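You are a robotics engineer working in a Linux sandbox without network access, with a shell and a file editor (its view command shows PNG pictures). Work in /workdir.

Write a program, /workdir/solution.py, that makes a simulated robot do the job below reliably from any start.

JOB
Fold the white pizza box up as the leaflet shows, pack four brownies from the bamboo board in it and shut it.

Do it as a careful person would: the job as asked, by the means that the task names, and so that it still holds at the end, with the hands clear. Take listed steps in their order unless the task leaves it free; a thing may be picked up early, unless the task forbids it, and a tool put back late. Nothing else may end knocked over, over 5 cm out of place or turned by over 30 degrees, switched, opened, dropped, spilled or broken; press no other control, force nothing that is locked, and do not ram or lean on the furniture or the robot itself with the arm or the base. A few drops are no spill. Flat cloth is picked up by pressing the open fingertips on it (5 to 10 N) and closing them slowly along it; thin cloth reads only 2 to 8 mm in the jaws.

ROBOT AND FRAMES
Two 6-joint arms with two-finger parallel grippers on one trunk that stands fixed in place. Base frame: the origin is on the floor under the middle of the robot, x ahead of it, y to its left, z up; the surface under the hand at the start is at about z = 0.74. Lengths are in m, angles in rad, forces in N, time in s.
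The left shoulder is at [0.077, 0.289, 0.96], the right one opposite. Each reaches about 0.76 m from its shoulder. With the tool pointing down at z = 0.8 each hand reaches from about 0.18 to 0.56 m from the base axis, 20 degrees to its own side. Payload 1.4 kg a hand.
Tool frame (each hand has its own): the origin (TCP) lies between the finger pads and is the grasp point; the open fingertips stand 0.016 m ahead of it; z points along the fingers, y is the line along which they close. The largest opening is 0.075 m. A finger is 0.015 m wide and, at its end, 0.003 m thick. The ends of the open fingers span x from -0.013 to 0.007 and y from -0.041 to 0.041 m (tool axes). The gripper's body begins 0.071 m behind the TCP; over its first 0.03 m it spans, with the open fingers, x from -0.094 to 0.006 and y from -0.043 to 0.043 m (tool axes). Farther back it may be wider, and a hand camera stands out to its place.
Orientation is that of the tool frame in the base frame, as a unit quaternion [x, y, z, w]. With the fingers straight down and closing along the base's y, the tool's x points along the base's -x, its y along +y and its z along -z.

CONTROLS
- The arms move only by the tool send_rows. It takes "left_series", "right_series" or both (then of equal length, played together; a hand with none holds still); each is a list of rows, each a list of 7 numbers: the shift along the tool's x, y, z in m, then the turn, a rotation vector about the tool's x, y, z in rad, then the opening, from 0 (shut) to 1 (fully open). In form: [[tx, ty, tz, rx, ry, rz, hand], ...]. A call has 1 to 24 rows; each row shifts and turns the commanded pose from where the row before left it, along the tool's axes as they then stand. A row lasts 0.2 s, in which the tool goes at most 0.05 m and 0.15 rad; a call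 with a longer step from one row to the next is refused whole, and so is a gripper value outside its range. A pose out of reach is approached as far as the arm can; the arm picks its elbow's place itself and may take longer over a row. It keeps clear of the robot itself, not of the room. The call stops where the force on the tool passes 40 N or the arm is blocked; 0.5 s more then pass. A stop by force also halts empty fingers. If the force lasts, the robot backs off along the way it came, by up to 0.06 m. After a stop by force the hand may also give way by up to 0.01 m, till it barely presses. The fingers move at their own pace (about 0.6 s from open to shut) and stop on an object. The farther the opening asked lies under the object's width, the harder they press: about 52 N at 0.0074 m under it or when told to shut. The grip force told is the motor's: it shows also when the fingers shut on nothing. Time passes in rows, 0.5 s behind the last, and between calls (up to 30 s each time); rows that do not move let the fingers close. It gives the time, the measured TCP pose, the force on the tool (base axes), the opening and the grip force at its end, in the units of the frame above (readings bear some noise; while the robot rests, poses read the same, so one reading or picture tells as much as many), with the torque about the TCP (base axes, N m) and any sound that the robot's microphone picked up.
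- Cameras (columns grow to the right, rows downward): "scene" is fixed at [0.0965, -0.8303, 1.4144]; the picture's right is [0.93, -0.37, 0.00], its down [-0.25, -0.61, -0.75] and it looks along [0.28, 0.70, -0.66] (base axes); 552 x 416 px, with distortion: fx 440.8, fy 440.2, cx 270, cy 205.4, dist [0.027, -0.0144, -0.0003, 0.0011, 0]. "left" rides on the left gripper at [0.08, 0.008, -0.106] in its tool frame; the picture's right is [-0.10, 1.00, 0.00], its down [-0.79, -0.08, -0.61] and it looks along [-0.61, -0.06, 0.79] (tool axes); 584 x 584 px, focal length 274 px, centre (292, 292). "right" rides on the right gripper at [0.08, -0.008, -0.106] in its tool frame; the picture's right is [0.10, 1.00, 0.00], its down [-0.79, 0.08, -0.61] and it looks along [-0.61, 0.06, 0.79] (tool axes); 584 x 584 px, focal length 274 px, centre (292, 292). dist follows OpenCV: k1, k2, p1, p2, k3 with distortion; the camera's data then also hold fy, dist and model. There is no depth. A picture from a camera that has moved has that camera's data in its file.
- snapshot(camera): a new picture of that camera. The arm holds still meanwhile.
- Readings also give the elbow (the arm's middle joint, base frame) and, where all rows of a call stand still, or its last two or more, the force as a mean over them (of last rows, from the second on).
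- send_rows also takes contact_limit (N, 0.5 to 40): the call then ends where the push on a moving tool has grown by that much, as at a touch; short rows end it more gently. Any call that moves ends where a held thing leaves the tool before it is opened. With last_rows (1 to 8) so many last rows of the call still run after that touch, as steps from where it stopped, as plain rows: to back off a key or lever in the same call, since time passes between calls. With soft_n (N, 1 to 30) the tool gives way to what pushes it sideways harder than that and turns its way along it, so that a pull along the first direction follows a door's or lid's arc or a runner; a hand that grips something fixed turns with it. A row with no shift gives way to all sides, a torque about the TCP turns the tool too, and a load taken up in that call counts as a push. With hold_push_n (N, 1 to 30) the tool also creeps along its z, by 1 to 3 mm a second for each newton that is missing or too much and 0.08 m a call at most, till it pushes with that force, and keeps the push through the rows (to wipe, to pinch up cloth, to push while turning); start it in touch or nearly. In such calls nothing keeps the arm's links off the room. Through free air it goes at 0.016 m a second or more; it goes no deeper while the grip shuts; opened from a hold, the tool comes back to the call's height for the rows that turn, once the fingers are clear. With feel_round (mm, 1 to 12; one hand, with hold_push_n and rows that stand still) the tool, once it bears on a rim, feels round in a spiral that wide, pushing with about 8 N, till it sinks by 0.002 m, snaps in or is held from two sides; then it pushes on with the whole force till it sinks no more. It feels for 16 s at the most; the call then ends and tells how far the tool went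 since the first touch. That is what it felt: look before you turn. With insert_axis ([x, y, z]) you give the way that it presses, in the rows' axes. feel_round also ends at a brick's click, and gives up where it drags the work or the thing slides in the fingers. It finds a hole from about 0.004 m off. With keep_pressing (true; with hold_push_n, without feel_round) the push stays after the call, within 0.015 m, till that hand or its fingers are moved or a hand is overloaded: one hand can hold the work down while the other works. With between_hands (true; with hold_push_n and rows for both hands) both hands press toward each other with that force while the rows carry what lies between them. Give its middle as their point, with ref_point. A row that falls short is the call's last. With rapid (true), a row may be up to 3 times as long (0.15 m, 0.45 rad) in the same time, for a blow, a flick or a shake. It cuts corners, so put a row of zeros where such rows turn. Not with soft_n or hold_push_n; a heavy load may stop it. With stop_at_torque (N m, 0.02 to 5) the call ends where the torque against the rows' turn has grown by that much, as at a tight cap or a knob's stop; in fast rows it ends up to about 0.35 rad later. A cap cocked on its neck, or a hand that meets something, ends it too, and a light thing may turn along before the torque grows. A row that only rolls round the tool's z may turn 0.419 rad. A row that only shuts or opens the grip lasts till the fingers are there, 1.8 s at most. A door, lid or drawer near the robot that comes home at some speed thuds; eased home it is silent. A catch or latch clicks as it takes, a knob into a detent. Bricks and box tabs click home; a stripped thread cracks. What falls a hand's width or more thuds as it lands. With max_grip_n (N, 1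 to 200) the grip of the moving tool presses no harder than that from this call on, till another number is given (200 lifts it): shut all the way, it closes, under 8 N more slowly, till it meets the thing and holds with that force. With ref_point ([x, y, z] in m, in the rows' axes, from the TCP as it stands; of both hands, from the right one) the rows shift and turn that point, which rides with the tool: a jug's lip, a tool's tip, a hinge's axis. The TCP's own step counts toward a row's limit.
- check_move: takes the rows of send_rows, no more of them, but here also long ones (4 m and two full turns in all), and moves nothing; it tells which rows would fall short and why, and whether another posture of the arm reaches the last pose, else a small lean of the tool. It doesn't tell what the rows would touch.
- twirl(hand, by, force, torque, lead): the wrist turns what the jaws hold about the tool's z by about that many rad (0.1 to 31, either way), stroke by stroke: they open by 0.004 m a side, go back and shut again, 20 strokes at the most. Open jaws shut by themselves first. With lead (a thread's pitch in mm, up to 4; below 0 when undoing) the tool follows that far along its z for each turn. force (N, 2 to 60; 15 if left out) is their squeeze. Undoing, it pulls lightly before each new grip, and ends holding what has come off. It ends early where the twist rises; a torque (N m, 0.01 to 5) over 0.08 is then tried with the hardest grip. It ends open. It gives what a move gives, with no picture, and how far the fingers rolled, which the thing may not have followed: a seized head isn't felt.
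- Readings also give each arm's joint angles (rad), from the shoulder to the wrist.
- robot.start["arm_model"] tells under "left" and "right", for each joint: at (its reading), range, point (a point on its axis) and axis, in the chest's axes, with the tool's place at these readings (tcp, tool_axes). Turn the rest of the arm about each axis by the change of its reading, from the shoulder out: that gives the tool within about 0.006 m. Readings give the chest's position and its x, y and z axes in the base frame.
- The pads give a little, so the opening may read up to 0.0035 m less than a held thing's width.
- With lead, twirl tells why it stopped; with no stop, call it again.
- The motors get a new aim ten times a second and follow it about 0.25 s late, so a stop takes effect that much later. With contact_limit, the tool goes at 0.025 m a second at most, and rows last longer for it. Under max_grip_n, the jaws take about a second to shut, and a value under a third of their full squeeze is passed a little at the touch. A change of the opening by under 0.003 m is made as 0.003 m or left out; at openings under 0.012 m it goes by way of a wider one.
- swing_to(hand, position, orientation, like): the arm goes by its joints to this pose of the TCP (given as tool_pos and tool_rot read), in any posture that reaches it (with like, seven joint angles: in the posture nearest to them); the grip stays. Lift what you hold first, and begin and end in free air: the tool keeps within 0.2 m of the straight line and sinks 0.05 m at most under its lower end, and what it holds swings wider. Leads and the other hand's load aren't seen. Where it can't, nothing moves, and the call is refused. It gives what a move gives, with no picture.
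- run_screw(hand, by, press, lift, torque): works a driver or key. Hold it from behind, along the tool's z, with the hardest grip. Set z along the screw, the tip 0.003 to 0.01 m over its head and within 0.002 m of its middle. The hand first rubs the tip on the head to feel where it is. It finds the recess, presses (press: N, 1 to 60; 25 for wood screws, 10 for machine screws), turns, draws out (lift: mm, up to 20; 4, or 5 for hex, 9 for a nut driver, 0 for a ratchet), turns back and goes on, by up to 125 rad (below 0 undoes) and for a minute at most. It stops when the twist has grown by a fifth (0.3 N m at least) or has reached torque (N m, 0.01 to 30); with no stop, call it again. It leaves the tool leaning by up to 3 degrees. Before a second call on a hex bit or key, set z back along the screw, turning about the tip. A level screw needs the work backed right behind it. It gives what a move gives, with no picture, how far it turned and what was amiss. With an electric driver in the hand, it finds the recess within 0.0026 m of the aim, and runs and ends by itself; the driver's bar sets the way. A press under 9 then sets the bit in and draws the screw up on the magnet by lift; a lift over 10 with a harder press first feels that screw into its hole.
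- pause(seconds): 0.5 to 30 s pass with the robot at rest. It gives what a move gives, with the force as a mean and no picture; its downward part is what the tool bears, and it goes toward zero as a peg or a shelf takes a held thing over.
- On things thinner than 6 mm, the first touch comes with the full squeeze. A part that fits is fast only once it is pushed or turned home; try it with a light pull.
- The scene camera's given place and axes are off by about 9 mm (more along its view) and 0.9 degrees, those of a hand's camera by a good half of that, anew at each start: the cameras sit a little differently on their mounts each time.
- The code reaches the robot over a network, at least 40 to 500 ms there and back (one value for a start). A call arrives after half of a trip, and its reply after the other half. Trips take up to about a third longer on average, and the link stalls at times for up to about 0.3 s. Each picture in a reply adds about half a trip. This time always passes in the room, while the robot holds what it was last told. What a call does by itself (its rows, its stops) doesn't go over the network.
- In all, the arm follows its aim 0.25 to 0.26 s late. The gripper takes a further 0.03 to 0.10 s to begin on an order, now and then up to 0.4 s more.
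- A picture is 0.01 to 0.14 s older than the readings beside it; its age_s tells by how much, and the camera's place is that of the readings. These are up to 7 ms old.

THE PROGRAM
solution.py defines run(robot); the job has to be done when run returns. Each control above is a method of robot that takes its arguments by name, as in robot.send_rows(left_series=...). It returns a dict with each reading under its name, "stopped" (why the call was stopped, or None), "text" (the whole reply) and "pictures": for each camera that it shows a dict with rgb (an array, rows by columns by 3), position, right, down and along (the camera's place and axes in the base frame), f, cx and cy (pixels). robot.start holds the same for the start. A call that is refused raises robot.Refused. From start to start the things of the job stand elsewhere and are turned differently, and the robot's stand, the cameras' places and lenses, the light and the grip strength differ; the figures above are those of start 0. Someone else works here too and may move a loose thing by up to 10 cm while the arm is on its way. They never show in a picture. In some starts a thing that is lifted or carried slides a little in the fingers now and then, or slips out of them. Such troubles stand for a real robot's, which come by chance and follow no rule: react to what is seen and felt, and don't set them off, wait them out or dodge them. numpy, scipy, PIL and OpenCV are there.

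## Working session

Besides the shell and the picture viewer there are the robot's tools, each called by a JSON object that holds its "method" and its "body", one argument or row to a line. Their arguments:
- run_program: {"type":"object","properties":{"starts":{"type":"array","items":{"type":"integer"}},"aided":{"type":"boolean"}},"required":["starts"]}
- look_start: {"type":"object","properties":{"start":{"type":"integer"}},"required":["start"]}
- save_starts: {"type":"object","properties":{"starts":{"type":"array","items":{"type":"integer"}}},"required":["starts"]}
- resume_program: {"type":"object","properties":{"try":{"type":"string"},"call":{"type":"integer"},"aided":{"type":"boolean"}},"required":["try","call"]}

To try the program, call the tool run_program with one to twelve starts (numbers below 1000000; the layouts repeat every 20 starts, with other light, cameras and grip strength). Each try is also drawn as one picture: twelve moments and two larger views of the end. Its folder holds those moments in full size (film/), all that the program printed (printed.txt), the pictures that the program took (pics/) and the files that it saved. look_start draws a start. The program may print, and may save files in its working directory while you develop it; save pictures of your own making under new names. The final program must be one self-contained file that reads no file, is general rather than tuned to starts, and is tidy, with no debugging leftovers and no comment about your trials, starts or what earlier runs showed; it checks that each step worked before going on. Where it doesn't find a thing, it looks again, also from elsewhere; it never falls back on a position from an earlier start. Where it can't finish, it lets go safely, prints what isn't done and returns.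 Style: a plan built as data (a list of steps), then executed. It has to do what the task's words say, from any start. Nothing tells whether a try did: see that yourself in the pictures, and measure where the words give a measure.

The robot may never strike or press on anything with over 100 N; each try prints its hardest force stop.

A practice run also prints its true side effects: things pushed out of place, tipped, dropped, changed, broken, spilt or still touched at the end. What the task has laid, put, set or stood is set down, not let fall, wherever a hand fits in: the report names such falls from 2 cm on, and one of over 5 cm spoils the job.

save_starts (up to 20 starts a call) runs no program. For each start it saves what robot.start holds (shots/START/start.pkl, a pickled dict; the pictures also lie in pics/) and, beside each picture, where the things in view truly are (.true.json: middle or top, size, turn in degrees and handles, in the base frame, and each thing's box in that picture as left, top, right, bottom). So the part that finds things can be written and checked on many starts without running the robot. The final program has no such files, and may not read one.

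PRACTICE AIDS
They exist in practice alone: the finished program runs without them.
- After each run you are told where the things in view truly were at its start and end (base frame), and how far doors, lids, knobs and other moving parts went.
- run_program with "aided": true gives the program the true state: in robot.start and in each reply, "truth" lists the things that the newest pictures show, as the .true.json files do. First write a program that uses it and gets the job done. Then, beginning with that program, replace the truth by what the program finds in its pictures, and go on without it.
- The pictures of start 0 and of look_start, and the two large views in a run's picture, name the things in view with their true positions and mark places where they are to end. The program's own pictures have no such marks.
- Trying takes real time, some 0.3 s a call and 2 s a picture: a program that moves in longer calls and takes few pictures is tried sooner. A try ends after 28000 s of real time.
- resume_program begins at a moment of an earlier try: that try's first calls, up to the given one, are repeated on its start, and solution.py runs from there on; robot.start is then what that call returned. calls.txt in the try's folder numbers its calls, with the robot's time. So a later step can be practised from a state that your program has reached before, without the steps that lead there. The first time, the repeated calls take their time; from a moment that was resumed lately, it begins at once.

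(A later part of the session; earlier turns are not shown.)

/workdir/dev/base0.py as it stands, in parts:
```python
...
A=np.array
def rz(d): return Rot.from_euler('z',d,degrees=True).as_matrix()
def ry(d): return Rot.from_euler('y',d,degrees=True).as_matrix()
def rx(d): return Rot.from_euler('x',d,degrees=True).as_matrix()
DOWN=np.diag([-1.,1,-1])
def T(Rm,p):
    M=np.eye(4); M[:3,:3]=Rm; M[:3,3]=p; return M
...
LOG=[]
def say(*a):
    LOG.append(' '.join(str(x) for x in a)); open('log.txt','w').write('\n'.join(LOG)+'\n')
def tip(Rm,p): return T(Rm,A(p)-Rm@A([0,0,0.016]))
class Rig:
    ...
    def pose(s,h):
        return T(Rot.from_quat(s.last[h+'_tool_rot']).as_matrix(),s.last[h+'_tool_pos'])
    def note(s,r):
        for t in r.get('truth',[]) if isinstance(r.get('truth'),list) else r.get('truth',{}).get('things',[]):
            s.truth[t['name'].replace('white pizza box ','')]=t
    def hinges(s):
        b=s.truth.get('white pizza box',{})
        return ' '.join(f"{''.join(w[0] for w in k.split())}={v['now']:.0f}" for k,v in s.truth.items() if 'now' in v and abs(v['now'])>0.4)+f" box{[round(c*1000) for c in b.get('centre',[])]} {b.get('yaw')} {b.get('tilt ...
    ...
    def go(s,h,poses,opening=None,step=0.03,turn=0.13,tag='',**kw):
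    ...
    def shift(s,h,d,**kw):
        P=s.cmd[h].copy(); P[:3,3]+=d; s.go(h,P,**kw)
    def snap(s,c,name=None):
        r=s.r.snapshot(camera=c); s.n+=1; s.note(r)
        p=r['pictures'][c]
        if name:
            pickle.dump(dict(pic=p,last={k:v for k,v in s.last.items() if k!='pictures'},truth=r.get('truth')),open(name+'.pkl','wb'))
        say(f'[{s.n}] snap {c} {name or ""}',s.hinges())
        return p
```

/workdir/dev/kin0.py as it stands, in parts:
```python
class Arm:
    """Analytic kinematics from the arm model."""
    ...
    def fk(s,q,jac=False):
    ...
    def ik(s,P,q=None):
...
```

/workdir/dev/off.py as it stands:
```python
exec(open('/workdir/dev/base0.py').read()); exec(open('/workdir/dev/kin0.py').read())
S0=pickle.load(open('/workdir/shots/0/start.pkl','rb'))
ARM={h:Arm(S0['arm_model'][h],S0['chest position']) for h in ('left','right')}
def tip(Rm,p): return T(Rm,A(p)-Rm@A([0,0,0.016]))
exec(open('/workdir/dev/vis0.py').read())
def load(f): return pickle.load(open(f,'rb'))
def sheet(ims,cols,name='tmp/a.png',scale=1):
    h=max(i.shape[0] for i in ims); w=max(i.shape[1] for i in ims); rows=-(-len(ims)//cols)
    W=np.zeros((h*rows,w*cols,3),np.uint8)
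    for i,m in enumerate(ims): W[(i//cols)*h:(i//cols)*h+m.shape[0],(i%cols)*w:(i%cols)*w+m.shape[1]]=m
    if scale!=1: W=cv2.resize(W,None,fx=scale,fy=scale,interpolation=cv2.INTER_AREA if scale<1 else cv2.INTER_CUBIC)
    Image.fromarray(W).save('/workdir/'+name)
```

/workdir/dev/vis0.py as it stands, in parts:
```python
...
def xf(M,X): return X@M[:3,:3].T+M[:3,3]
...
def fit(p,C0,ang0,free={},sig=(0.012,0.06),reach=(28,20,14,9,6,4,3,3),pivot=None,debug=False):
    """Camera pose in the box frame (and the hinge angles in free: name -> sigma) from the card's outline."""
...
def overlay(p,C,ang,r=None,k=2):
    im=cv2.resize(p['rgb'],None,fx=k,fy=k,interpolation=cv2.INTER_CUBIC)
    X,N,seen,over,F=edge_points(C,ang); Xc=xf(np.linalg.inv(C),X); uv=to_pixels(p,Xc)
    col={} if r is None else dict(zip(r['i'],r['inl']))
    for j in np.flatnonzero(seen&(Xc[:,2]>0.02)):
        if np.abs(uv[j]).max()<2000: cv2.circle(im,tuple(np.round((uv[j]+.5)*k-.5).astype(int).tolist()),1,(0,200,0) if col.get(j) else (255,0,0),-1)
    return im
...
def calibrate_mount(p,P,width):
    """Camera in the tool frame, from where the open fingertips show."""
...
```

```bash
cd /workdir; cat > dev/ctl0.py <<'EOF'
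TIP=A([0,0,0.016])
class Rig2(Rig):
    def __init__(s,robot):
        s.d={h:np.zeros(3) for h in ('left','right')}; s.Re={h:np.eye(3) for h in ('left','right')}
        super().__init__(robot); s.M={}
        for h in ('left','right'):
            s.M[h]=calibrate_mount(robot.start['pictures'][h],s.pose(h),s.last[h+'_width'])[0]
        s.arm={h:Arm(robot.start['arm_model'][h],robot.start['chest position']) for h in s.M}
    def box(s):
        th=s.truth; src=[];dst=[]
        for n,k,q in [('white pizza box','centre',(0,0)),('left side','pivot',(86.5,0)),('right side','pivot',(-86.5,0)),('back wall','pivot',(0,-91.5)),('front wall','pivot',(0,91.5))]:
            if n in th: src.append(A(q)/1000); dst.append(A(th[n][k]).ravel()[:2])
        src=A(src)@[1,1j]; dst=A(dst)@[1,1j]; z=((dst-dst.mean())*np.conj(src-src.mean())).sum(); z/=abs(z); o=dst.mean()-z*src.mean()
        s.B=T(rz(np.degrees(np.angle(z))),[o.real,o.imag,0.74])
    KEY={'far':'left side','near':'right side','far front ear':'left front ear','near front ear':'right front ear','far back ear':'left back ear','near back ear':'right back ear','front':'front wall','rim':'wall top','inner':'inner wall','back':'back wall','lid':'lid','far wing':'left lid wing','near wing':'right lid wing','flap':'lid flap'}
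    def ang(s): return {k:s.truth[v]['now'] for k,v in s.KEY.items() if v in s.truth}
    def true(s,h):
        P=s.pose(h); return np.linalg.inv(s.B)@T(s.Re[h]@P[:3,:3],P[:3,3]+s.d[h])
    def aim(s,h,Rm,p,pt=TIP):
        """command for tool attitude Rm (box frame) with tool point pt at p (mm, box frame)"""
        X=s.B@T(Rm,A(p)/1000-Rm@pt); return T(s.Re[h].T@X[:3,:3],X[:3,3]-s.d[h])
    def look(s,h,name=None):
        p=s.snap(h,name); X=s.true(h)
        r=fit(p,X@s.M[h],s.ang(),sig=(0.004,0.03),reach=(20,14,9,6,4,3,3),pivot=X[:3,3])
        Xw=s.B@r['C']@np.linalg.inv(s.M[h]); P=s.pose(h)
        if r['n']>0.6*r['of']: s.d[h]=Xw[:3,3]-P[:3,3]; s.Re[h]=Xw[:3,:3]@P[:3,:3].T
        LOG.pop(); say('  look',h,r['n'],r['of'],np.round(r['x'][:3]*1000,1),np.round(np.degrees(r['x'][3:]),1),'sd',np.round(np.sqrt(np.diag(r['cov'])[:3])*1000,1))
        if name: Image.fromarray(overlay(p,r['C'],s.ang(),r,1)).save(name+'.png')
    def settle(s,h,P,tol=0.0006,n=4):
        for i in range(n):
            e=P[:3,3]-s.pose(h)[:3,3]
            if np.abs(e).max()<tol: break
            s.quiet=True; s.shift(h,e*(np.abs(e)>tol*0.6)); s.quiet=False
        s.show(h,f'settle{i}')
    quiet=False; pt=TIP
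    def show(s,h,tag=''):
        if s.quiet: return
        P=s.pose(h); e=(P[:3,3]-s.cmd[h][:3,3])*1000
        tp=xf(s.true(h),s.pt); F=s.B[:3,:3].T@A(s.last.get(h+'_mean force',s.last[h+'_ft_force']))
        x=[l[:120] for l in s.last['text'].split('\n') if not l.startswith(('left_','right_','chest','time','left joints','right joints','stops so'))]
        f=lambda v,d=0:'('+','.join(f'{k:.{d}f}' for k in v)+')'
        hs=s.hinges(); a,b=hs.split(' box'); 
        if b==getattr(s,'_b',None): hs=a
        s._b=b
        say(f"[{s.n}] {tag} {h[0]} {f(tp*1000,1)} e{f(s.B[:3,:3].T@e)} F{f(F)} w{s.last[h+'_width']*1000:.0f} |",hs,x or '')
EOF
cat > dev/e5.py <<'EOF'
def run(robot):
    g=Rig2(robot)
    RL=rz(-55)@ry(-25)@DOWN
    g.go('right',g.aim('right',DOWN,[-100,-50,120]),opening=0)
    g.go('left',[g.aim('left',RL,[30,65,150]),g.aim('left',RL,[30,65,20])],opening=0)
    g.go('left',g.aim('left',RL,[30,65,-4]),step=0.01)
    g.snap('scene')
    v=-50
    for name,yaw,tilt,op in [('open',-90,20,0.5),('open',-90,10,0.5),('open',-90,0,0.5),('shut',-90,25,0),('back',0,15,0)]:
        say('==',name,yaw,tilt)
        RR=ry(-tilt)@rz(yaw)@DOWN
        g.pt=A([0,-op*0.0375,0.016]) if (RR@[0,1,0])[0]>0 else A([0,op*0.0375,0.016])
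        m=0 if name=='open' else 2 if name=='shut' else 5
        at=lambda p: g.aim('right',RR,A(p)-[m,0,0],g.pt)
        g.quiet=True
        g.go('right',[at([-138,v,40]),at([-138,v,7])],opening=op)
        g.quiet=False
        g.look('right',f'{name}{tilt}')
        g.go('right',at([-138,v,2]),step=0.004)
        g.settle('right',at([-138,v,1.0]))
        g.shift('right',g.B[:3,:3]@[0.011,0,0.0005],step=0.004)
        for dz in (4,5,8,8): g.shift('right',g.B[:3,:3]@[0.001,0,dz/1000],step=0.004)
        if abs(g.truth['right side']['now'])>8: g.snap('right',f'{name}{tilt}')
        g.go('right',[at([-150,v,22]),at([-150,v,50])])
        if abs(g.truth['right side']['now'])>0.5:
            g.go('right',[at([-120,v,50]),at([-126,v,10])])
            g.go('right',at([-128,v,3]),step=0.004)
            g.go('right',at([-128,v,40]))
EOF
cat > build.sh <<'EOF'
#!/bin/bash
cd /workdir; cat dev/base0.py dev/kin0.py dev/vis0.py dev/ctl0.py dev/$1.py > solution.py; python3 -m py_compile solution.py
EOF
cat > lg <<'EOF'
#!/bin/bash
cd /workdir; R=$(ls -d runs/* | tail -1); cat $R/log.txt; tail -5 $R/printed.txt
EOF
chmod +x build.sh lg; ./build.sh e5
```

```text
(no output)
```

{"method": "run_program", "body": {
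  "starts": [0],
  "aided": true
}}

```text
start 0: the program ran to its end; ended at 75 s after 69 calls; force stops 1, the hardest at 48 N; side effects: bake box is still touched; picture: runs/007_start0/film.png
truly, at the start (base frame, m): white pizza box middle [0.397, -0.187, 0.741], turned 178.0 degrees; brownie middle [0.341, 0.063, 0.762], turned -86.0 degrees; white pizza box inside top [0.397, -0.188, 0.743], turned 178.0 degrees; brownie middle [0.426, 0.071, 0.762], turned -81.0 degrees; brownie middle [0.417, 0.157, 0.762], turned -88.0 degrees; brownie middle [0.333, 0.148, 0.762], turned -79.0 degrees; bamboo board middle [0.38, 0.11, 0.746], turned -83.0 degrees; white pizza box right side middle [0.286, -0.182, 0.741], turned to 0.0 degrees (shut 90.0, open 0.0); white pizza box front wall middle [0.402, -0.071, 0.741], turned to -0.0 degrees (shut 90.0, open 0.0); white pizza box right front ear middle [0.291, -0.065, 0.741], turned to -0.0 degrees (shut 90.0, open 0.0); white pizza box back wall middle [0.392, -0.302, 0.741], turned to -0.0 degrees (shut 90.0, open 0.0); white pizza box wall top middle [0.403, -0.044, 0.741], turned to -0.0 degrees (shut 90.0, open 0.0); white pizza box right back ear middle [0.282, -0.297, 0.741], turned to 0.0 degrees (shut 90.0, open 0.0); white pizza box left side middle [0.507, -0.191, 0.741], turned to 0.0 degrees (shut 90.0, open 0.0); white pizza box inner wall middle [0.404, -0.017, 0.741], turned to 0.0 degrees (shut 90.0, open 0.0); white pizza box left front ear middle [0.512, -0.074, 0.741], turned to -0.0 degrees (shut 90.0, open 0.0)
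truly, at the end (base frame, m): white pizza box middle [0.399, -0.188, 0.741], turned 178.0 degrees; brownie middle [0.341, 0.063, 0.762], turned -86.0 degrees; white pizza box inside top [0.399, -0.189, 0.743], turned 178.0 degrees; brownie middle [0.426, 0.071, 0.762], turned -81.0 degrees; brownie middle [0.417, 0.157, 0.762], turned -88.0 degrees; brownie middle [0.333, 0.148, 0.762], turned -79.0 degrees; white pizza box front wall middle [0.403, -0.072, 0.742], turned to 0.0 degrees (shut 90.0, open 0.0); white pizza box wall top middle [0.404, -0.044, 0.742], turned to 0.0 degrees (shut 90.0, open 0.0); white pizza box right side middle [0.289, -0.184, 0.742], turned to 0.0 degrees (shut 90.0, open 0.0); white pizza box right back ear middle [0.285, -0.299, 0.742], turned to 0.0 degrees (shut 90.0, open 0.0); white pizza box left front ear middle [0.514, -0.074, 0.742], turned to 0.0 degrees (shut 90.0, open 0.0); white pizza box inner wall middle [0.405, -0.018, 0.742], turned to 0.0 degrees (shut 90.0, open 0.0); white pizza box left side middle [0.51, -0.191, 0.742], turned to 0.0 degrees (shut 90.0, open 0.0); white pizza box right front ear middle [0.293, -0.067, 0.742], turned to 0.0 degrees (shut 90.0, open 0.0); white pizza box back wall middle [0.395, -0.303, 0.742], turned to 0.0 degrees (shut 90.0, open 0.0); white pizza box right lid wing middle [0.291, -0.414, 0.742], turned to 0.0 degrees (shut 90.0, open 0.0)
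truly, parts that move: white pizza box right side turns from 90 (shut) to 0 (open) degrees: 0 at the start, 0 to 1.4 on the way, 0 at the end; white pizza box front wall turns from 90 (shut) to 0 (open) degrees: -0 at the start, -0 to -0 on the way, 0 at the end; white pizza box right front ear turns from 90 (shut) to 0 (open) degrees: -0 at the start, -0 to -0 on the way, 0 at the end; white pizza box back wall turns from 90 (shut) to 0 (open) degrees: -0 at the start, -0 to -0 on the way, 0 at the end; white pizza box wall top turns from 90 (shut) to 0 (open) degrees: -0 at the start, -0 to -0 on the way, 0 at the end; white pizza box right back ear turns from 90 (shut) to 0 (open) degrees: 0 at the start, 0 to 0 on the way, 0 at the end; white pizza box left side turns from 90 (shut) to 0 (open) degrees: 0 at the start, 0 to 0 on the way, 0 at the end; white pizza box inner wall turns from 90 (shut) to 0 (open) degrees: 0 at the start, 0 to 0 on the way, 0 at the end
```

```bash
/workdir/lg
```

```text
[1]  r (-99.3,-49.2,119.5) e(1,1,-1) F(2,1,0) w0 |  box[397, -187, 741] 178.0 0 
[2]  l (30.4,64.3,20.1) e(0,-1,0) F(0,-0,1) w0 |  
[3]  l (29.0,65.4,6.1) e(-1,0,10) F(-5,5,17) w0 |  
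[4] snap scene   box[397, -187, 741] 178.0 0
== open -90 20
  look right 227 229 [-1.5  1.4  1.8] [-0.7 -2.2  2.2] sd [0.4 1.5 1.1]
[7]  r (-137.5,-50.1,1.8) e(0,0,-0) F(-1,0,1) w38 |  
[11] settle3 r (-137.5,-49.1,1.5) e(-1,0,-0) F(0,-0,-1) w38 |  
[12]  r (-133.8,-50.2,0.3) e(-7,-1,-2) F(-6,-3,13) w38 |  
[13]  r (-129.2,-49.0,5.1) e(-4,0,-1) F(-2,-1,0) w38 | rs=0 
[14]  r (-124.1,-48.4,11.2) e(-0,1,0) F(1,0,-0) w38 | rs=0 
[15]  r (-122.9,-49.4,18.4) e(0,-0,-1) F(-1,0,-1) w38 | rs=0 
[16]  r (-122.7,-49.3,26.9) e(-1,-0,-0) F(-1,-1,1) w38 | rs=0 
[17]  r (-149.1,-51.2,49.9) e(1,-1,-0) F(0,0,-1) w38 | rs=0 
== open -90 10
  look right 197 204 [ 0.3  0.1 -0.6] [ 0.3 -0.   0.2] sd [0.2 1.2 1. ]
[20]  r (-138.0,-51.5,2.5) e(0,-2,0) F(-1,-0,1) w38 | rs=0 
[21] settle1 r (-137.8,-50.0,1.6) e(0,-2,1) F(1,-0,0) w38 | rs=0 
[22]  r (-134.0,-50.4,0.1) e(-6,-2,-1) F(-3,0,2) w38 |  
[23]  r (-133.3,-50.3,3.8) e(-7,-2,-2) F(-2,-0,-1) w38 | rs=1 
[24]  r (-124.4,-49.1,9.7) e(1,-1,-0) F(-0,-1,-1) w38 | rs=1 
[25]  r (-123.6,-49.0,17.8) e(0,-1,-0) F(1,0,-2) w38 | rs=1 
[26]  r (-122.1,-48.8,25.1) e(1,-0,-1) F(0,-0,-1) w38 | rs=1 
[27]  r (-150.1,-48.7,49.5) e(-0,1,-1) F(0,-1,-2) w38 | rs=1 
[28]  r (-126.3,-50.1,11.3) e(-0,-0,1) F(-1,-0,1) w38 | rs=1 
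[29]  r (-128.5,-50.5,4.1) e(-0,-0,1) F(1,0,1) w38 | rs=1 
[30]  r (-128.2,-50.2,39.4) e(-0,-0,-1) F(-1,0,-1) w38 | rs=1 
== open -90 0
  look right 175 190 [-0.4  0.8 -0.8] [ 0.2 -0.1 -0.1] sd [0.2 1.  0.9]
[33]  r (-138.1,-51.7,2.6) e(-0,-2,1) F(-1,0,2) w38 |  
[37] settle3 r (-140.1,-50.5,1.3) e(-4,-3,3) F(-4,-7,28) w38 |  
[38]  r (-138.9,-50.4,3.4) e(-13,-3,4) F(-5,-7,30) w37 |  
[39]  r (-137.5,-50.5,5.1) e(-13,-3,2) F(-2,-1,8) w38 |  
[40]  r (-125.6,-48.7,7.4) e(-3,-2,-0) F(1,-1,-1) w38 |  
[41]  r (-121.6,-48.3,15.1) e(0,-1,-0) F(-0,0,-2) w38 |  
[42]  r (-120.8,-48.3,23.4) e(-0,-1,0) F(1,1,-1) w38 |  
[43]  r (-151.0,-51.8,50.6) e(-1,-2,1) F(0,0,-1) w38 |  
== shut -90 25
  look right 206 208 [-0.3 -0.1  2. ] [-0.5  0.2 -0.3] sd [1.  2.1 2.1]
[46]  r (-137.6,-52.8,5.6) e(3,-3,4) F(-0,0,0) w0 |  ['right hand out of reach, approached as far as the arm can: row 2 (row 2: joint 3 at its end (1 is at the shoulder); shor']
[50] settle3 r (-139.1,-49.2,0.4) e(3,1,-0) F(-1,-0,-1) w0 |  
[51]  r (-138.3,-48.8,0.9) e(-8,1,-0) F(-5,-4,12) w0 |  box[399, -188, 741] 178.0 0 ['stopped in row 3 (right hand): the force on the tool passed its limit at 48 N (the readings are from after the stop); th']
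[52]  r (-137.1,-50.2,4.5) e(0,-1,-0) F(0,1,-2) w0 |  
[53]  r (-136.3,-49.1,8.8) e(0,-0,-1) F(0,0,-3) w0 |  
[54]  r (-135.2,-48.9,17.0) e(0,0,-1) F(-0,-0,-2) w0 |  
[55]  r (-134.9,-48.5,25.7) e(-1,0,-0) F(-1,-0,-2) w0 |  
[56]  r (-146.1,-48.5,23.3) e(6,2,-27) F(1,-1,1) w0 |  ['right hand out of reach, approached as far as the arm can: row 1 (row 1: joint 3 at its end (1 is at the shoulder); shor']
== back 0 15
  look right 183 188 [ 0.1 -0.1 -1.6] [ 0.3  0.5 -0.4] sd [1.  1.2 0.8]
[59]  r (-144.5,-50.3,22.8) e(-1,-0,21) F(-1,-1,0) w0 |  ["right hand out of reach, approached as far as the arm can: row 1 (row 1: the arm would meet the robot's body; short by 0"]
[63] settle3 r (-144.6,-50.3,22.8) e(0,0,0) F(-0,-0,1) w0 |  ["right hand out of reach, approached as far as the arm can: row 1 (row 1: the arm would meet the robot's body; short by 0"]
[64]  r (-133.5,-51.0,22.9) e(0,-1,-0) F(-1,-0,1) w0 |  
[65]  r (-132.3,-50.7,26.6) e(0,-0,-1) F(-1,1,-1) w0 |  
[66]  r (-131.3,-51.5,31.2) e(0,-1,-1) F(-0,1,-2) w0 |  
[67]  r (-131.0,-51.6,38.4) e(-0,-1,-2) F(1,-0,-2) w0 |  
[68]  r (-130.0,-51.8,46.9) e(-0,-1,-1) F(-0,0,-1) w0 |  
[69]  r (-151.5,-51.5,23.6) e(3,-2,-26) F(-0,0,1) w0 |  ["right hand out of reach, approached as far as the arm can: row 2 (row 2: the arm would meet the robot's body; short by 0"]
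```

```bash
cd /workdir; python3 - <<'EOF'
s=open('dev/ctl0.py').read()
s=s.replace("        if s.quiet: return\n","        s.log.append((h,s.cmd[h].copy(),{k:v for k,v in s.last.items() if k.startswith(h) or k in ('stopped','text')})); pickle.dump(s.log,open('calls.pkl','wb'))\n        if s.quiet: return\n")
open('dev/ctl0.py','w').write(s)
EOF
cat > dev/e6.py <<'EOF'
def run(robot):
    g=Rig2(robot)
    # press on the bare table and lean sideways while the tip sticks
    for RR,p in [(DOWN,[0.30,-0.62,0.74]),(rz(70)@DOWN,[0.27,-0.60,0.74])]:
        g.go('right',[tip(RR,A(p)+[0,0,.1]),tip(RR,A(p)+[0,0,.01])],opening=0)
        g.go('right',tip(RR,A(p)+[0,0,-.006]),step=0.004)
        c=g.cmd['right'].copy()
        for ax in ([0,0,1],[1,0,0],[0,1,0]):
            for sg in (1,2,0,-1,-2,0):
                P=c.copy(); P[:3,:3]=Rot.from_rotvec(A(ax)*sg*0.04).as_matrix()@c[:3,:3]
                g.go('right',P); g.go('right',P)
        g.shift('right',[0,0,0.05])
    g.snap('right')
EOF
./build.sh e6
```

```text
(no output)
```

{"method": "run_program", "body": {
  "starts": [0],
  "aided": true
}}

```text
start 0: the program ran to its end; ended at 71 s after 79 calls; force stops 0; side effects: none; picture: runs/008_start0/film.png
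truly, at the start (base frame, m): white pizza box middle [0.397, -0.187, 0.741], turned 178.0 degrees; brownie middle [0.341, 0.063, 0.762], turned -86.0 degrees; white pizza box inside top [0.397, -0.188, 0.743], turned 178.0 degrees; brownie middle [0.426, 0.071, 0.762], turned -81.0 degrees; brownie middle [0.417, 0.157, 0.762], turned -88.0 degrees; brownie middle [0.333, 0.148, 0.762], turned -79.0 degrees; bamboo board middle [0.38, 0.11, 0.746], turned -83.0 degrees; white pizza box right side middle [0.286, -0.182, 0.741], turned to 0.0 degrees (shut 90.0, open 0.0); white pizza box front wall middle [0.402, -0.071, 0.741], turned to -0.0 degrees (shut 90.0, open 0.0); white pizza box right front ear middle [0.291, -0.065, 0.741], turned to -0.0 degrees (shut 90.0, open 0.0); white pizza box back wall middle [0.392, -0.302, 0.741], turned to -0.0 degrees (shut 90.0, open 0.0); white pizza box wall top middle [0.403, -0.044, 0.741], turned to -0.0 degrees (shut 90.0, open 0.0); white pizza box right back ear middle [0.282, -0.297, 0.741], turned to 0.0 degrees (shut 90.0, open 0.0); white pizza box left side middle [0.507, -0.191, 0.741], turned to 0.0 degrees (shut 90.0, open 0.0); white pizza box inner wall middle [0.404, -0.017, 0.741], turned to 0.0 degrees (shut 90.0, open 0.0); white pizza box left front ear middle [0.512, -0.074, 0.741], turned to -0.0 degrees (shut 90.0, open 0.0)
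truly, at the end (base frame, m): white pizza box middle [0.397, -0.187, 0.741], turned 178.0 degrees; brownie middle [0.341, 0.063, 0.762], turned -86.0 degrees; white pizza box inside top [0.397, -0.188, 0.743], turned 178.0 degrees; brownie middle [0.426, 0.071, 0.762], turned -81.0 degrees; brownie middle [0.417, 0.157, 0.762], turned -88.0 degrees; brownie middle [0.333, 0.148, 0.762], turned -79.0 degrees; white pizza box lid flap middle [0.383, -0.518, 0.741], turned to 0.0 degrees (shut 90.0, open 0.0); white pizza box right lid wing middle [0.287, -0.412, 0.741], turned to 0.0 degrees (shut 90.0, open 0.0); bamboo board middle [0.38, 0.11, 0.746], turned -83.0 degrees; white pizza box lid middle [0.387, -0.413, 0.741], turned to 0.0 degrees (shut 90.0, open 0.0); white pizza box inner wall middle [0.404, -0.017, 0.741], turned to 0.0 degrees (shut 90.0, open 0.0); white pizza box right front ear middle [0.291, -0.065, 0.741], turned to -0.0 degrees (shut 90.0, open 0.0); white pizza box wall top middle [0.403, -0.044, 0.741], turned to -0.0 degrees (shut 90.0, open 0.0); white pizza box left lid wing middle [0.488, -0.42, 0.741], turned to 0.0 degrees (shut 90.0, open 0.0); white pizza box front wall middle [0.402, -0.071, 0.741], turned to -0.0 degrees (shut 90.0, open 0.0); white pizza box right back ear middle [0.282, -0.297, 0.741], turned to 0.0 degrees (shut 90.0, open 0.0)
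truly, parts that move: white pizza box right side turns from 90 (shut) to 0 (open) degrees: 0 at the start, 0 to 0 on the way, 0 at the end; white pizza box front wall turns from 90 (shut) to 0 (open) degrees: -0 at the start, -0 to -0 on the way, -0 at the end; white pizza box right front ear turns from 90 (shut) to 0 (open) degrees: -0 at the start, -0 to -0 on the way, -0 at the end; white pizza box back wall turns from 90 (shut) to 0 (open) degrees: -0 at the start, -0 to -0 on the way, -0 at the end; white pizza box wall top turns from 90 (shut) to 0 (open) degrees: -0 at the start, -0 to -0 on the way, -0 at the end; white pizza box right back ear turns from 90 (shut) to 0 (open) degrees: 0 at the start, 0 to 0 on the way, 0 at the end; white pizza box left side turns from 90 (shut) to 0 (open) degrees: 0 at the start, 0 to 0 on the way, 0 at the end; white pizza box inner wall turns from 90 (shut) to 0 (open) degrees: 0 at the start, 0 to 0 on the way, 0 at the end
```

```bash
cd /workdir; cat > dev/kp.py <<'EOF'
exec(open('dev/off.py').read())
import sys
E=[];TQ=[]
for f in sys.argv[1:]:
  for h,cmd,L in load(f):
    if L['stopped'] or 'reach' in L['text']: continue
    P=T(Rot.from_quat(L[h+'_tool_rot']).as_matrix(),L[h+'_tool_pos']); q=A(L[h+'_joint angles'])[[0,1,3,4,5,6]]
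    _,J,_=ARM[h].fk(q,True); e=np.r_[cmd[:3,3]-P[:3,3],Rot.from_matrix(cmd[:3,:3]@P[:3,:3].T).as_rotvec()]
    E.append(np.linalg.solve(J,e)); TQ.append(-J.T@np.r_[L.get(h+'_mean force',L[h+'_ft_force']),L[h+'_torque']])
E=A(E);TQ=A(TQ)
for j in range(6):
    k,b=np.polyfit(E[:,j],TQ[:,j],1); print(j,'kp %.1f off %.2f resid %.2f range %.2f..%.2f'%(k,b,np.std(TQ[:,j]-k*E[:,j]),TQ[:,j].min(),TQ[:,j].max()))
EOF
python3 dev/kp.py $(ls -d runs/* | tail -1)/calls.pkl; ./lg | awk 'NR%2==0' | head -20
```

```text
0 kp 1.4 off -0.31 resid 0.28 range -1.02..0.27
1 kp 17.3 off 3.56 resid 1.02 range -0.52..5.03
2 kp 0.7 off 1.49 resid 0.74 range -0.65..2.98
3 kp -1.5 off -0.38 resid 0.31 range -0.88..0.28
4 kp 4.2 off -0.14 resid 0.12 range -0.54..0.08
5 kp 0.2 off -0.03 resid 0.06 range -0.17..0.10
[2]  r (-79.8,-438.0,0.2) e(-1,-1,6) F(-2,1,8) w0 |  
[4]  r (-80.5,-438.1,0.3) e(-2,-1,6) F(1,-0,10) w0 |  
[6]  r (-80.4,-438.3,0.2) e(-2,-1,6) F(-0,1,10) w0 |  
[8]  r (-80.9,-438.3,0.3) e(-2,-1,6) F(-1,2,9) w0 |  
[10]  r (-81.0,-438.1,0.3) e(-2,-1,6) F(0,1,9) w0 |  
[12]  r (-80.8,-437.9,0.5) e(-2,-1,6) F(0,1,9) w0 |  
[14]  r (-80.8,-438.1,0.4) e(-2,-1,6) F(1,-1,10) w0 |  
[16]  r (-80.8,-438.1,0.5) e(-2,-1,6) F(-1,2,10) w0 |  
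[18]  r (-80.7,-438.0,0.9) e(-2,-2,7) F(0,1,8) w0 |  
[20]  r (-80.8,-438.0,0.3) e(-2,-1,6) F(2,-1,11) w0 |  
[22]  r (-81.2,-438.3,-0.2) e(-2,-1,6) F(1,-0,11) w0 |  
[24]  r (-81.2,-438.5,-0.4) e(-3,-0,5) F(1,1,11) w0 |  
[26]  r (-81.1,-438.3,0.0) e(-2,-1,6) F(-0,2,9) w0 |  
[28]  r (-80.7,-438.0,0.3) e(-1,-1,6) F(-1,1,10) w0 |  
[30]  r (-81.1,-438.3,0.8) e(-1,-1,7) F(-0,1,10) w0 |  
[32]  r (-81.1,-438.3,0.0) e(-2,-1,6) F(1,1,10) w0 |  
[34]  r (-80.9,-438.1,0.0) e(-3,-1,6) F(2,0,11) w0 |  
[36]  r (-80.7,-438.2,0.3) e(-3,-1,6) F(2,0,12) w0 |  
[38]  r (-80.6,-438.2,0.4) e(-2,-1,6) F(-1,2,9) w0 |  
[40]  r (-107.7,-418.8,10.4) e(2,-0,0) F(-0,-1,1) w0 |  
```

```bash
cd /workdir; cat > dev/e6.py <<'EOF'
def run(robot):
    g=Rig2(robot); g.quiet=True
    for RR,p in [(rz(60)@DOWN,[0.27,-0.60,0.74])]:
        g.go('right',[tip(RR,A(p)+[0,0,.1]),tip(RR,A(p)+[0,0,.01])],opening=0)
        g.go('right',tip(RR,A(p)+[0,0,-.009]),step=0.004)
        c=g.cmd['right'].copy()
        for ax in ([1,0,0],[0,1,0]):
            for sg in (1,2,3,1,-1,-2,-3,-1,0):
                P=c.copy(); P[:3,3]+=A(ax)*sg*0.005
                g.go('right',P)
        g.shift('right',[0,0,0.08])
    g.go('right',[g.aim('right',DOWN,[-20,-40,100]),g.aim('right',DOWN,[-20,-40,15])]); g.go('right',g.aim('right',DOWN,[-20,-40,-6]),step=0.005)
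    g.snap('scene'); h='left'
    for name,tilt,op in [('open',15,0.5),('shut',0,0)]:
        say('==',name,tilt)
        RR=rx(-tilt)@DOWN
        g.pt=A([0,op*0.0375,0.016]); m=0 if op else 2
        at=lambda p: g.aim(h,RR,A(p)+[0,m,0],g.pt)
        g.quiet=True
        g.go(h,[at([-108,152,60]),at([-108,152,8])],opening=op)
        g.look(h,f'{name}{tilt}'); g.snap('scene'); g.quiet=False
        g.go(h,at([-108,151,2]),step=0.004)
        g.settle(h,at([-108,151,1.0]))
        g.shift(h,g.B[:3,:3]@[0,-0.014,0.012*np.tan(np.radians(tilt))],step=0.004)
        for dz in (4,5,8,8): g.shift(h,g.B[:3,:3]@[0,-0.001,dz/1000],step=0.004)
        if abs(g.truth['right front ear']['now'])>8:
            for a in (45,60,75,90,110,130):
                g.go(h,at([-108,88+45*np.cos(np.radians(a)),45*np.sin(np.radians(a))]),step=0.006)
                if a==60: g.snap(h,'ear60'); g.snap('scene')
            g.shift(h,[0,0,0.05]); g.last=robot.pause(seconds=20); g.note(g.last); g.show(h); break
        g.go(h,[at([-108,160,22]),at([-108,160,50])])
    g.snap('right')
EOF
./build.sh e6
```

```text
(no output)
```

{"method": "run_program", "body": {
  "starts": [0],
  "aided": true
}}

```text
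start 0: the program ran to its end; ended at 69 s after 48 calls; force stops 0; side effects: bake box is still touched; picture: runs/009_start0/film.png
truly, at the start (base frame, m): white pizza box middle [0.397, -0.187, 0.741], turned 178.0 degrees; brownie middle [0.341, 0.063, 0.762], turned -86.0 degrees; white pizza box inside top [0.397, -0.188, 0.743], turned 178.0 degrees; brownie middle [0.426, 0.071, 0.762], turned -81.0 degrees; brownie middle [0.417, 0.157, 0.762], turned -88.0 degrees; brownie middle [0.333, 0.148, 0.762], turned -79.0 degrees; bamboo board middle [0.38, 0.11, 0.746], turned -83.0 degrees; white pizza box right side middle [0.286, -0.182, 0.741], turned to 0.0 degrees (shut 90.0, open 0.0); white pizza box front wall middle [0.402, -0.071, 0.741], turned to -0.0 degrees (shut 90.0, open 0.0); white pizza box right front ear middle [0.291, -0.065, 0.741], turned to -0.0 degrees (shut 90.0, open 0.0); white pizza box back wall middle [0.392, -0.302, 0.741], turned to -0.0 degrees (shut 90.0, open 0.0); white pizza box wall top middle [0.403, -0.044, 0.741], turned to -0.0 degrees (shut 90.0, open 0.0); white pizza box right back ear middle [0.282, -0.297, 0.741], turned to 0.0 degrees (shut 90.0, open 0.0); white pizza box left side middle [0.507, -0.191, 0.741], turned to 0.0 degrees (shut 90.0, open 0.0); white pizza box inner wall middle [0.404, -0.017, 0.741], turned to 0.0 degrees (shut 90.0, open 0.0); white pizza box left front ear middle [0.512, -0.074, 0.741], turned to -0.0 degrees (shut 90.0, open 0.0)
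truly, at the end (base frame, m): white pizza box middle [0.394, -0.191, 0.741], turned -180.0 degrees; brownie middle [0.341, 0.063, 0.762], turned -86.0 degrees; white pizza box inside top [0.394, -0.193, 0.743], turned -180.0 degrees; brownie middle [0.426, 0.071, 0.762], turned -81.0 degrees; brownie middle [0.333, 0.148, 0.762], turned -79.0 degrees; white pizza box back wall middle [0.395, -0.307, 0.742], turned to 0.0 degrees (shut 90.0, open 0.0); white pizza box right side middle [0.283, -0.192, 0.741], turned to 0.0 degrees (shut 90.0, open 0.0); white pizza box right front ear middle [0.283, -0.076, 0.751], turned to 18.9 degrees (shut 90.0, open 0.0); white pizza box right back ear middle [0.284, -0.307, 0.742], turned to 0.1 degrees (shut 90.0, open 0.0); white pizza box left side middle [0.505, -0.191, 0.742], turned to 0.0 degrees (shut 90.0, open 0.0); white pizza box left back ear middle [0.505, -0.306, 0.742], turned to 0.0 degrees (shut 90.0, open 0.0); white pizza box front wall middle [0.393, -0.076, 0.742], turned to 0.0 degrees (shut 90.0, open 0.0); white pizza box wall top middle [0.393, -0.048, 0.742], turned to -0.0 degrees (shut 90.0, open 0.0); white pizza box inner wall middle [0.393, -0.021, 0.742], turned to -0.0 degrees (shut 90.0, open 0.0); white pizza box lid middle [0.395, -0.418, 0.742], turned to -0.0 degrees (shut 90.0, open 0.0); white pizza box left front ear middle [0.504, -0.073, 0.742], turned to 0.0 degrees (shut 90.0, open 0.0)
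truly, parts that move: white pizza box right side turns from 90 (shut) to 0 (open) degrees: 0 at the start, 0 to 0 on the way, 0 at the end; white pizza box front wall turns from 90 (shut) to 0 (open) degrees: -0 at the start, -0 to -0 on the way, 0 at the end; white pizza box right front ear turns from 90 (shut) to 0 (open) degrees: -0 at the start, -0 to 44.8 on the way, 18.9 at the end; white pizza box back wall turns from 90 (shut) to 0 (open) degrees: -0 at the start, -0 to -0 on the way, 0 at the end; white pizza box wall top turns from 90 (shut) to 0 (open) degrees: -0 at the start, -0 to -0 on the way, -0 at the end; white pizza box right back ear turns from 90 (shut) to 0 (open) degrees: 0 at the start, 0 to 0.1 on the way, 0.1 at the end; white pizza box left side turns from 90 (shut) to 0 (open) degrees: 0 at the start, 0 to 0 on the way, 0 at the end; white pizza box inner wall turns from 90 (shut) to 0 (open) degrees: 0 at the start, 0 to 0 on the way, -0 at the end
```

```bash
cd /workdir; python3 dev/kp.py $(ls -d runs/* | tail -1)/calls.pkl; ./lg
```

```text
0 kp 274.4 off 0.02 resid 0.50 range -2.89..3.23
1 kp 331.2 off -0.37 resid 1.61 range -1.09..7.68
2 kp 136.6 off 0.84 resid 1.06 range -2.00..3.92
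3 kp 19.6 off -0.04 resid 0.28 range -2.94..0.42
4 kp 13.7 off 0.05 resid 0.12 range -1.24..0.53
5 kp 12.1 off -0.02 resid 0.06 range -0.19..0.52
[24] snap scene   box[397, -187, 741] 178.0 0
== open 15
  look left 126 155 [ 0.1  3.2 -2.9] [ 1.4 -1.1 -1.2] sd [0.8 0.6 1.9]
[27] snap scene   box[397, -187, 741] 178.0 0
[28]  l (-108.0,153.1,2.3) e(-0,2,0) F(1,-1,-0) w38 |  box[397, -187, 741] 178.0 0 
[32] settle3 l (-108.7,151.5,1.7) e(-4,5,2) F(-1,2,4) w38 |  
[33]  l (-108.1,145.5,2.1) e(-3,12,-2) F(-1,5,2) w38 |  
[34]  l (-108.4,145.2,3.8) e(-3,13,-4) F(-1,4,0) w38 | rfe=1 
[35]  l (-108.2,144.9,7.5) e(-3,14,-5) F(1,3,-0) w38 | rfe=4 
[36]  l (-108.2,143.6,15.9) e(-3,13,-5) F(0,4,-2) w38 | rfe=12 
[37]  l (-108.4,141.8,24.3) e(-3,13,-4) F(-1,3,-0) w38 | rfe=21 
[38]  l (-109.1,138.6,29.4) e(-1,17,-3) F(0,7,2) w38 | rfe=27 
[39]  l (-109.5,133.9,36.5) e(-2,22,-4) F(1,9,4) w38 | rfe=35 
[40] snap left ear60 rfe=36 box[397, -187, 741] 178.0 0
[41] snap scene  rfe=36 box[397, -187, 741] 178.0 0
[42]  l (-109.9,128.5,42.4) e(-2,27,-3) F(-0,10,5) w38 | rfe=42 
[43]  l (-110.7,125.3,43.9) e(-3,35,-3) F(1,11,9) w39 | rfe=45 box[396, -187, 741] 178.0 0 
[44]  l (-117.7,119.4,41.3) e(-10,43,-4) F(-1,14,8) w39 | rfe=41 box[394, -191, 741] -180.0 0 
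[45]  l (-107.1,61.9,35.1) e(1,3,0) F(-1,3,0) w38 | rfe=19 
[46]  l (-105.6,59.8,82.5) e(2,1,-2) F(-0,0,-1) w38 | rfe=19 
[46]  l (-106.4,59.1,83.4) e(1,-0,-1) F(1,-1,-0) w38 | rfe=19 
[47] snap right  rfe=19 box[394, -191, 741] -180.0 0
```

```bash
cd /workdir; python3 -c "
exec(open('dev/off.py').read())
for x,y in [(0.515,-0.19),(0.54,-0.19),(0.54,-0.13),(0.54,-0.26)]:
  out=[]
  for yaw in (0,90,-90):
    for side in (-30,-15,0,15,30):
      ok=[t for t in range(-20,40,2) if ARM['right'].ik(tip(ry(t)@rx(side)@rz(yaw)@DOWN,[x-(0.015 if yaw else 0),y,0.745]))[1]>0.03]
      out.append((yaw,side,max(ok) if ok else None))
  print(x,y,out)
"
cat >> dev/ctl0.py <<'EOF'
    KP=A([250,250,150,20,14,12.])
    def lean(s,h,P,F,pt=TIP):
        """command that makes the tool, held at P, push with F (box axes) at its point pt"""
        q=A(s.last[h+'_joint angles'])[[0,1,3,4,5,6]]; _,J,_=s.arm[h].fk(q,True); F=s.B[:3,:3]@A(F,float)
        d=J@(J.T@np.r_[F,np.cross(P[:3,:3]@pt,F)]/s.KP)
        return T(Rot.from_rotvec(d[3:]).as_matrix()@P[:3,:3],P[:3,3]+d[:3])
    def land(s,h,Rm,p,pt):
        """touch the surface under p; the height estimate is then corrected"""
        s.go(h,s.aim(h,Rm,A(p)+[0,0,-3.5],pt),step=0.003)
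        for i in range(4):
            if (s.pose(h)[2,3]-s.cmd[h][2,3])>0.003: break
            s.shift(h,[0,0,-0.002])
        z=xf(s.true(h),pt)[2]; s.d[h][2]-=z-p[2]/1000; say('  landed at %.1f'%(z*1000))
EOF
cat > dev/e7.py <<'EOF'
def run(robot):
    g=Rig2(robot); g.quiet=True
    RL=rz(-55)@ry(-25)@DOWN
    g.go('right',g.aim('right',DOWN,[50,-50,120]),opening=0)
    g.go('left',[g.aim('left',RL,[0,40,150]),g.aim('left',RL,[0,40,20])],opening=0)
    g.go('left',g.aim('left',RL,[0,40,-6]),step=0.006)
    g.snap('scene'); h='right'
    for name,sg,yaw,ramp,op,N in [('open',-1,90,12,0.4,8),('open',1,90,7,0.4,8),('edge',1,0,-3,0,9)]:
        say('==',name,sg,ramp,N); key='left side' if sg>0 else 'right side'; v=-60
        RR=ry(sg*ramp)@rz(yaw)@DOWN
        g.pt=A([0,np.sign((RR@[0,1,0])[0])*sg*op*0.0375,0.016]) if op else A([0.005,0,0.016])
        at=lambda p: g.aim(h,RR,p,g.pt)
        g.quiet=True
        g.go(h,[g.aim(h,RR,[sg*138,v,90],g.pt),at([sg*138,v,8])],opening=op)
        g.look(h,f'{name}{sg}'); g.snap('scene'); g.quiet=False
        g.land(h,RR,[sg*137.5,v,0],g.pt)
        g.go(h,at([sg*137.5,v,0.7]))
        g.go(h,[at([sg*134.5,v,0.8]),g.lean(h,at([sg*135,v,0.8]),[-sg*N,0,0],g.pt)],step=0.004)
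        for a in (4,9,15,25,35):
            r=np.radians(a); g.go(h,g.lean(h,at([sg*(86.5+48.5*np.cos(r)),v,0.8+48.5*np.sin(r)]),[-sg*N,0,N*np.sin(r)*.7],g.pt),step=0.004)
            if abs(g.truth[key]['now'])<0.3*a-0.5: break
        if abs(g.truth[key]['now'])>15:
            g.snap(h,f'up{sg}{name}')
            g.go(h,at([sg*(86.5+48.5*np.cos(r)+2),v,0.8+48.5*np.sin(r)]),step=0.006)
        g.go(h,[at([sg*150,v,30]),at([sg*150,v,90])])
    g.snap('right')
EOF
./build.sh e7
```

```text
0.515 -0.19 [(0, -30, -6), (0, -15, 0), (0, 0, 4), (0, 15, 8), (0, 30, 8), (90, -30, 2), (90, -15, 10), (90, 0, 14), (90, 15, 18), (90, 30, 20), (-90, -30, 8), (-90, -15, 14), (-90, 0, 18), (-90, 15, 20), (-90, 30, 22)]
0.54 -0.19 [(0, -30, -12), (0, -15, -6), (0, 0, 0), (0, 15, 2), (0, 30, 2), (90, -30, -4), (90, -15, 4), (90, 0, 10), (90, 15, 12), (90, 30, 14), (-90, -30, 4), (-90, -15, 10), (-90, 0, 12), (-90, 15, 16), (-90, 30, 18)]
0.54 -0.13 [(0, -30, -20), (0, -15, -10), (0, 0, -4), (0, 15, 0), (0, 30, 2), (90, -30, -14), (90, -15, -2), (90, 0, 4), (90, 15, 10), (90, 30, 14), (-90, -30, None), (-90, -15, 6), (-90, 0, 10), (-90, 15, 14), (-90, 30, 18)]
0.54 -0.26 [(0, -30, -4), (0, -15, 0), (0, 0, 2), (0, 15, 2), (0, 30, 0), (90, -30, 6), (90, -15, 10), (90, 0, 12), (90, 15, 14), (90, 30, 14), (-90, -30, 10), (-90, -15, 12), (-90, 0, 14), (-90, 15, 14), (-90, 30, 14)]
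```

{"method": "run_program", "body": {
  "starts": [0],
  "aided": true
}}

```text
start 0: the program ran to its end; ended at 49 s after 43 calls; force stops 0; side effects: bake box is still touched; picture: runs/010_start0/film.png
truly, at the start (base frame, m): white pizza box middle [0.397, -0.187, 0.741], turned 178.0 degrees; brownie middle [0.341, 0.063, 0.762], turned -86.0 degrees; white pizza box inside top [0.397, -0.188, 0.743], turned 178.0 degrees; brownie middle [0.426, 0.071, 0.762], turned -81.0 degrees; brownie middle [0.417, 0.157, 0.762], turned -88.0 degrees; brownie middle [0.333, 0.148, 0.762], turned -79.0 degrees; bamboo board middle [0.38, 0.11, 0.746], turned -83.0 degrees; white pizza box right side middle [0.286, -0.182, 0.741], turned to 0.0 degrees (shut 90.0, open 0.0); white pizza box front wall middle [0.402, -0.071, 0.741], turned to -0.0 degrees (shut 90.0, open 0.0); white pizza box right front ear middle [0.291, -0.065, 0.741], turned to -0.0 degrees (shut 90.0, open 0.0); white pizza box back wall middle [0.392, -0.302, 0.741], turned to -0.0 degrees (shut 90.0, open 0.0); white pizza box wall top middle [0.403, -0.044, 0.741], turned to -0.0 degrees (shut 90.0, open 0.0); white pizza box right back ear middle [0.282, -0.297, 0.741], turned to 0.0 degrees (shut 90.0, open 0.0); white pizza box left side middle [0.507, -0.191, 0.741], turned to 0.0 degrees (shut 90.0, open 0.0); white pizza box inner wall middle [0.404, -0.017, 0.741], turned to 0.0 degrees (shut 90.0, open 0.0); white pizza box left front ear middle [0.512, -0.074, 0.741], turned to -0.0 degrees (shut 90.0, open 0.0)
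truly, at the end (base frame, m): white pizza box middle [0.397, -0.187, 0.741], turned 178.0 degrees; brownie middle [0.341, 0.063, 0.762], turned -86.0 degrees; white pizza box inside top [0.397, -0.188, 0.743], turned 178.0 degrees; brownie middle [0.426, 0.071, 0.762], turned -81.0 degrees; brownie middle [0.417, 0.157, 0.762], turned -88.0 degrees; brownie middle [0.333, 0.148, 0.762], turned -79.0 degrees; white pizza box front wall middle [0.402, -0.071, 0.741], turned to 0.0 degrees (shut 90.0, open 0.0); white pizza box wall top middle [0.403, -0.044, 0.742], turned to -0.0 degrees (shut 90.0, open 0.0); white pizza box right side middle [0.286, -0.182, 0.741], turned to 0.0 degrees (shut 90.0, open 0.0); white pizza box inner wall middle [0.404, -0.017, 0.742], turned to -0.0 degrees (shut 90.0, open 0.0); white pizza box left side middle [0.507, -0.191, 0.741], turned to 0.0 degrees (shut 90.0, open 0.0); white pizza box left back ear middle [0.502, -0.306, 0.742], turned to 0.0 degrees (shut 90.0, open 0.0); white pizza box right front ear middle [0.291, -0.065, 0.741], turned to 0.0 degrees (shut 90.0, open 0.0); white pizza box left front ear middle [0.512, -0.074, 0.741], turned to 0.0 degrees (shut 90.0, open 0.0); white pizza box back wall middle [0.392, -0.302, 0.741], turned to -0.0 degrees (shut 90.0, open 0.0); pizza box leaflet middle [0.709, -0.201, 0.873], turned -85.0 degrees
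truly, parts that move: white pizza box right side turns from 90 (shut) to 0 (open) degrees: 0 at the start, 0 to 0 on the way, 0 at the end; white pizza box front wall turns from 90 (shut) to 0 (open) degrees: -0 at the start, -0 to -0 on the way, 0 at the end; white pizza box right front ear turns from 90 (shut) to 0 (open) degrees: -0 at the start, -0 to -0 on the way, 0 at the end; white pizza box back wall turns from 90 (shut) to 0 (open) degrees: -0 at the start, -0 to -0 on the way, -0 at the end; white pizza box wall top turns from 90 (shut) to 0 (open) degrees: -0 at the start, -0 to -0 on the way, -0 at the end; white pizza box right back ear turns from 90 (shut) to 0 (open) degrees: 0 at the start, 0 to 0 on the way, 0 at the end; white pizza box left side turns from 90 (shut) to 0 (open) degrees: 0 at the start, 0 to 0 on the way, 0 at the end; white pizza box inner wall turns from 90 (shut) to 0 (open) degrees: 0 at the start, 0 to 0 on the way, -0 at the end
```

```bash
cd /workdir; ./lg
```

```text
[4] snap scene   box[397, -187, 741] 178.0 0
== open -1 12 8
  look right 152 169 [ 0.6 -0.8 -0.7] [-0.2 -1.2  2.3] sd [1.8 1.2 0.5]
[7] snap scene   box[397, -187, 741] 178.0 0
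[8]  r (35.3,-38.6,113.1) e(163,7,114) F(-1,1,1) w30 |  box[397, -187, 741] 178.0 0 ['the left forearm leant on something, up to 5 N', 'stopped in row 4 (left hand): the arm was blocked (forearm on the other arm); the commanded pose is now the measured one']
[9]  r (34.9,-38.0,112.1) e(-0,1,1) F(1,-1,1) w30 |  
[10]  r (34.5,-38.8,110.2) e(-1,-0,1) F(2,0,1) w30 |  
[11]  r (34.1,-39.0,107.2) e(-1,-0,0) F(-0,-1,2) w30 |  
[12]  r (33.5,-38.6,105.5) e(-2,0,0) F(-0,-2,1) w30 |  
  landed at 105.5
[13]  r (33.8,-39.1,0.2) e(162,7,-3) F(-0,-1,1) w30 |  ['right hand out of reach, approached as far as the arm can: row 1 (row 1: the arm would meet the other arm; short by 0.01']
[15]  r (33.8,-39.0,0.1) e(129,5,-4) F(0,0,0) w30 |  ['right hand out of reach, approached as far as the arm can: row 1 (row 1: the arm would meet the other arm; short by 0.00']
[17]  r (33.8,-39.0,0.1) e(129,5,-8) F(-1,-0,0) w30 |  ['right hand out of reach, approached as far as the arm can: row 1 (row 1: the arm would meet the other arm; short by 0.00']
[18]  r (33.8,-39.0,0.0) e(174,7,-92) F(-1,-0,1) w30 |  ['right hand out of reach, approached as far as the arm can: row 1 (row 1: the arm would meet the other arm; short by 0.01']
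== open 1 7 8
  look right 40 163 [-1.7  0.2 -1.4] [-0.5  0.3  0.7] sd [2.4 2.  2.3]
[21] snap scene   box[397, -187, 741] 178.0 0
[22]  r (137.2,-59.1,-3.0) e(-0,1,1) F(-6,-1,-1) w30 |  
[23]  r (137.0,-59.4,-4.7) e(-0,1,1) F(-4,-1,-1) w30 |  
[24]  r (136.7,-59.6,-8.0) e(-1,0,-0) F(2,1,-1) w30 |  
[25]  r (136.9,-59.7,-9.1) e(-1,0,0) F(-4,-0,-0) w30 |  
[26]  r (137.5,-59.5,-9.7) e(-0,0,2) F(-1,0,0) w30 |  
  landed at -9.7
[27]  r (138.0,-59.6,0.5) e(0,0,-0) F(-5,-1,-1) w30 |  
[28]  r (106.6,-60.1,-2.6) e(2,1,-2) F(3,1,0) w30 |  
[29]  r (105.2,-60.0,3.7) e(0,1,-2) F(5,1,-1) w30 |  
[30]  r (104.8,-59.9,3.3) e(-43,1,-86) F(2,1,-0) w30 |  ['right hand out of reach, approached as far as the arm can: row 1 (row 1: joint 4 at its end (1 is at the shoulder); shor']
== edge 1 -3 9
  look right 16 113 [-3.6  0.1  0.4] [-0.   0.3 -0.2] sd [1.6 1.  4. ]
[33] snap scene   box[397, -187, 741] 178.0 0
[34]  r (137.2,-58.7,-3.7) e(-0,1,-0) F(5,-1,-1) w0 |  
[35]  r (137.2,-58.9,-5.6) e(-0,1,-0) F(2,-1,0) w0 |  
[36]  r (137.7,-59.4,-6.7) e(0,0,1) F(1,0,-0) w0 |  
[37]  r (137.4,-58.8,-9.6) e(-0,1,-0) F(2,-0,1) w0 |  
[38]  r (137.0,-59.8,-12.1) e(-1,0,-1) F(5,1,-1) w0 |  
  landed at -12.1
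[39]  r (136.7,-59.8,-0.5) e(-1,0,-1) F(0,0,0) w0 |  
[40]  r (101.3,-60.4,0.1) e(0,0,-0) F(-5,-0,-1) w0 |  
[41]  r (102.4,-60.7,7.6) e(0,-0,-1) F(-3,-1,-1) w0 |  
[42]  r (119.1,-59.6,17.3) e(-30,0,-73) F(3,1,-1) w0 |  ['right hand out of reach, approached as far as the arm can: row 1 (row 1: joint 4 at its end (1 is at the shoulder); shor']
[43] snap right   box[397, -187, 741] 178.0 0
```

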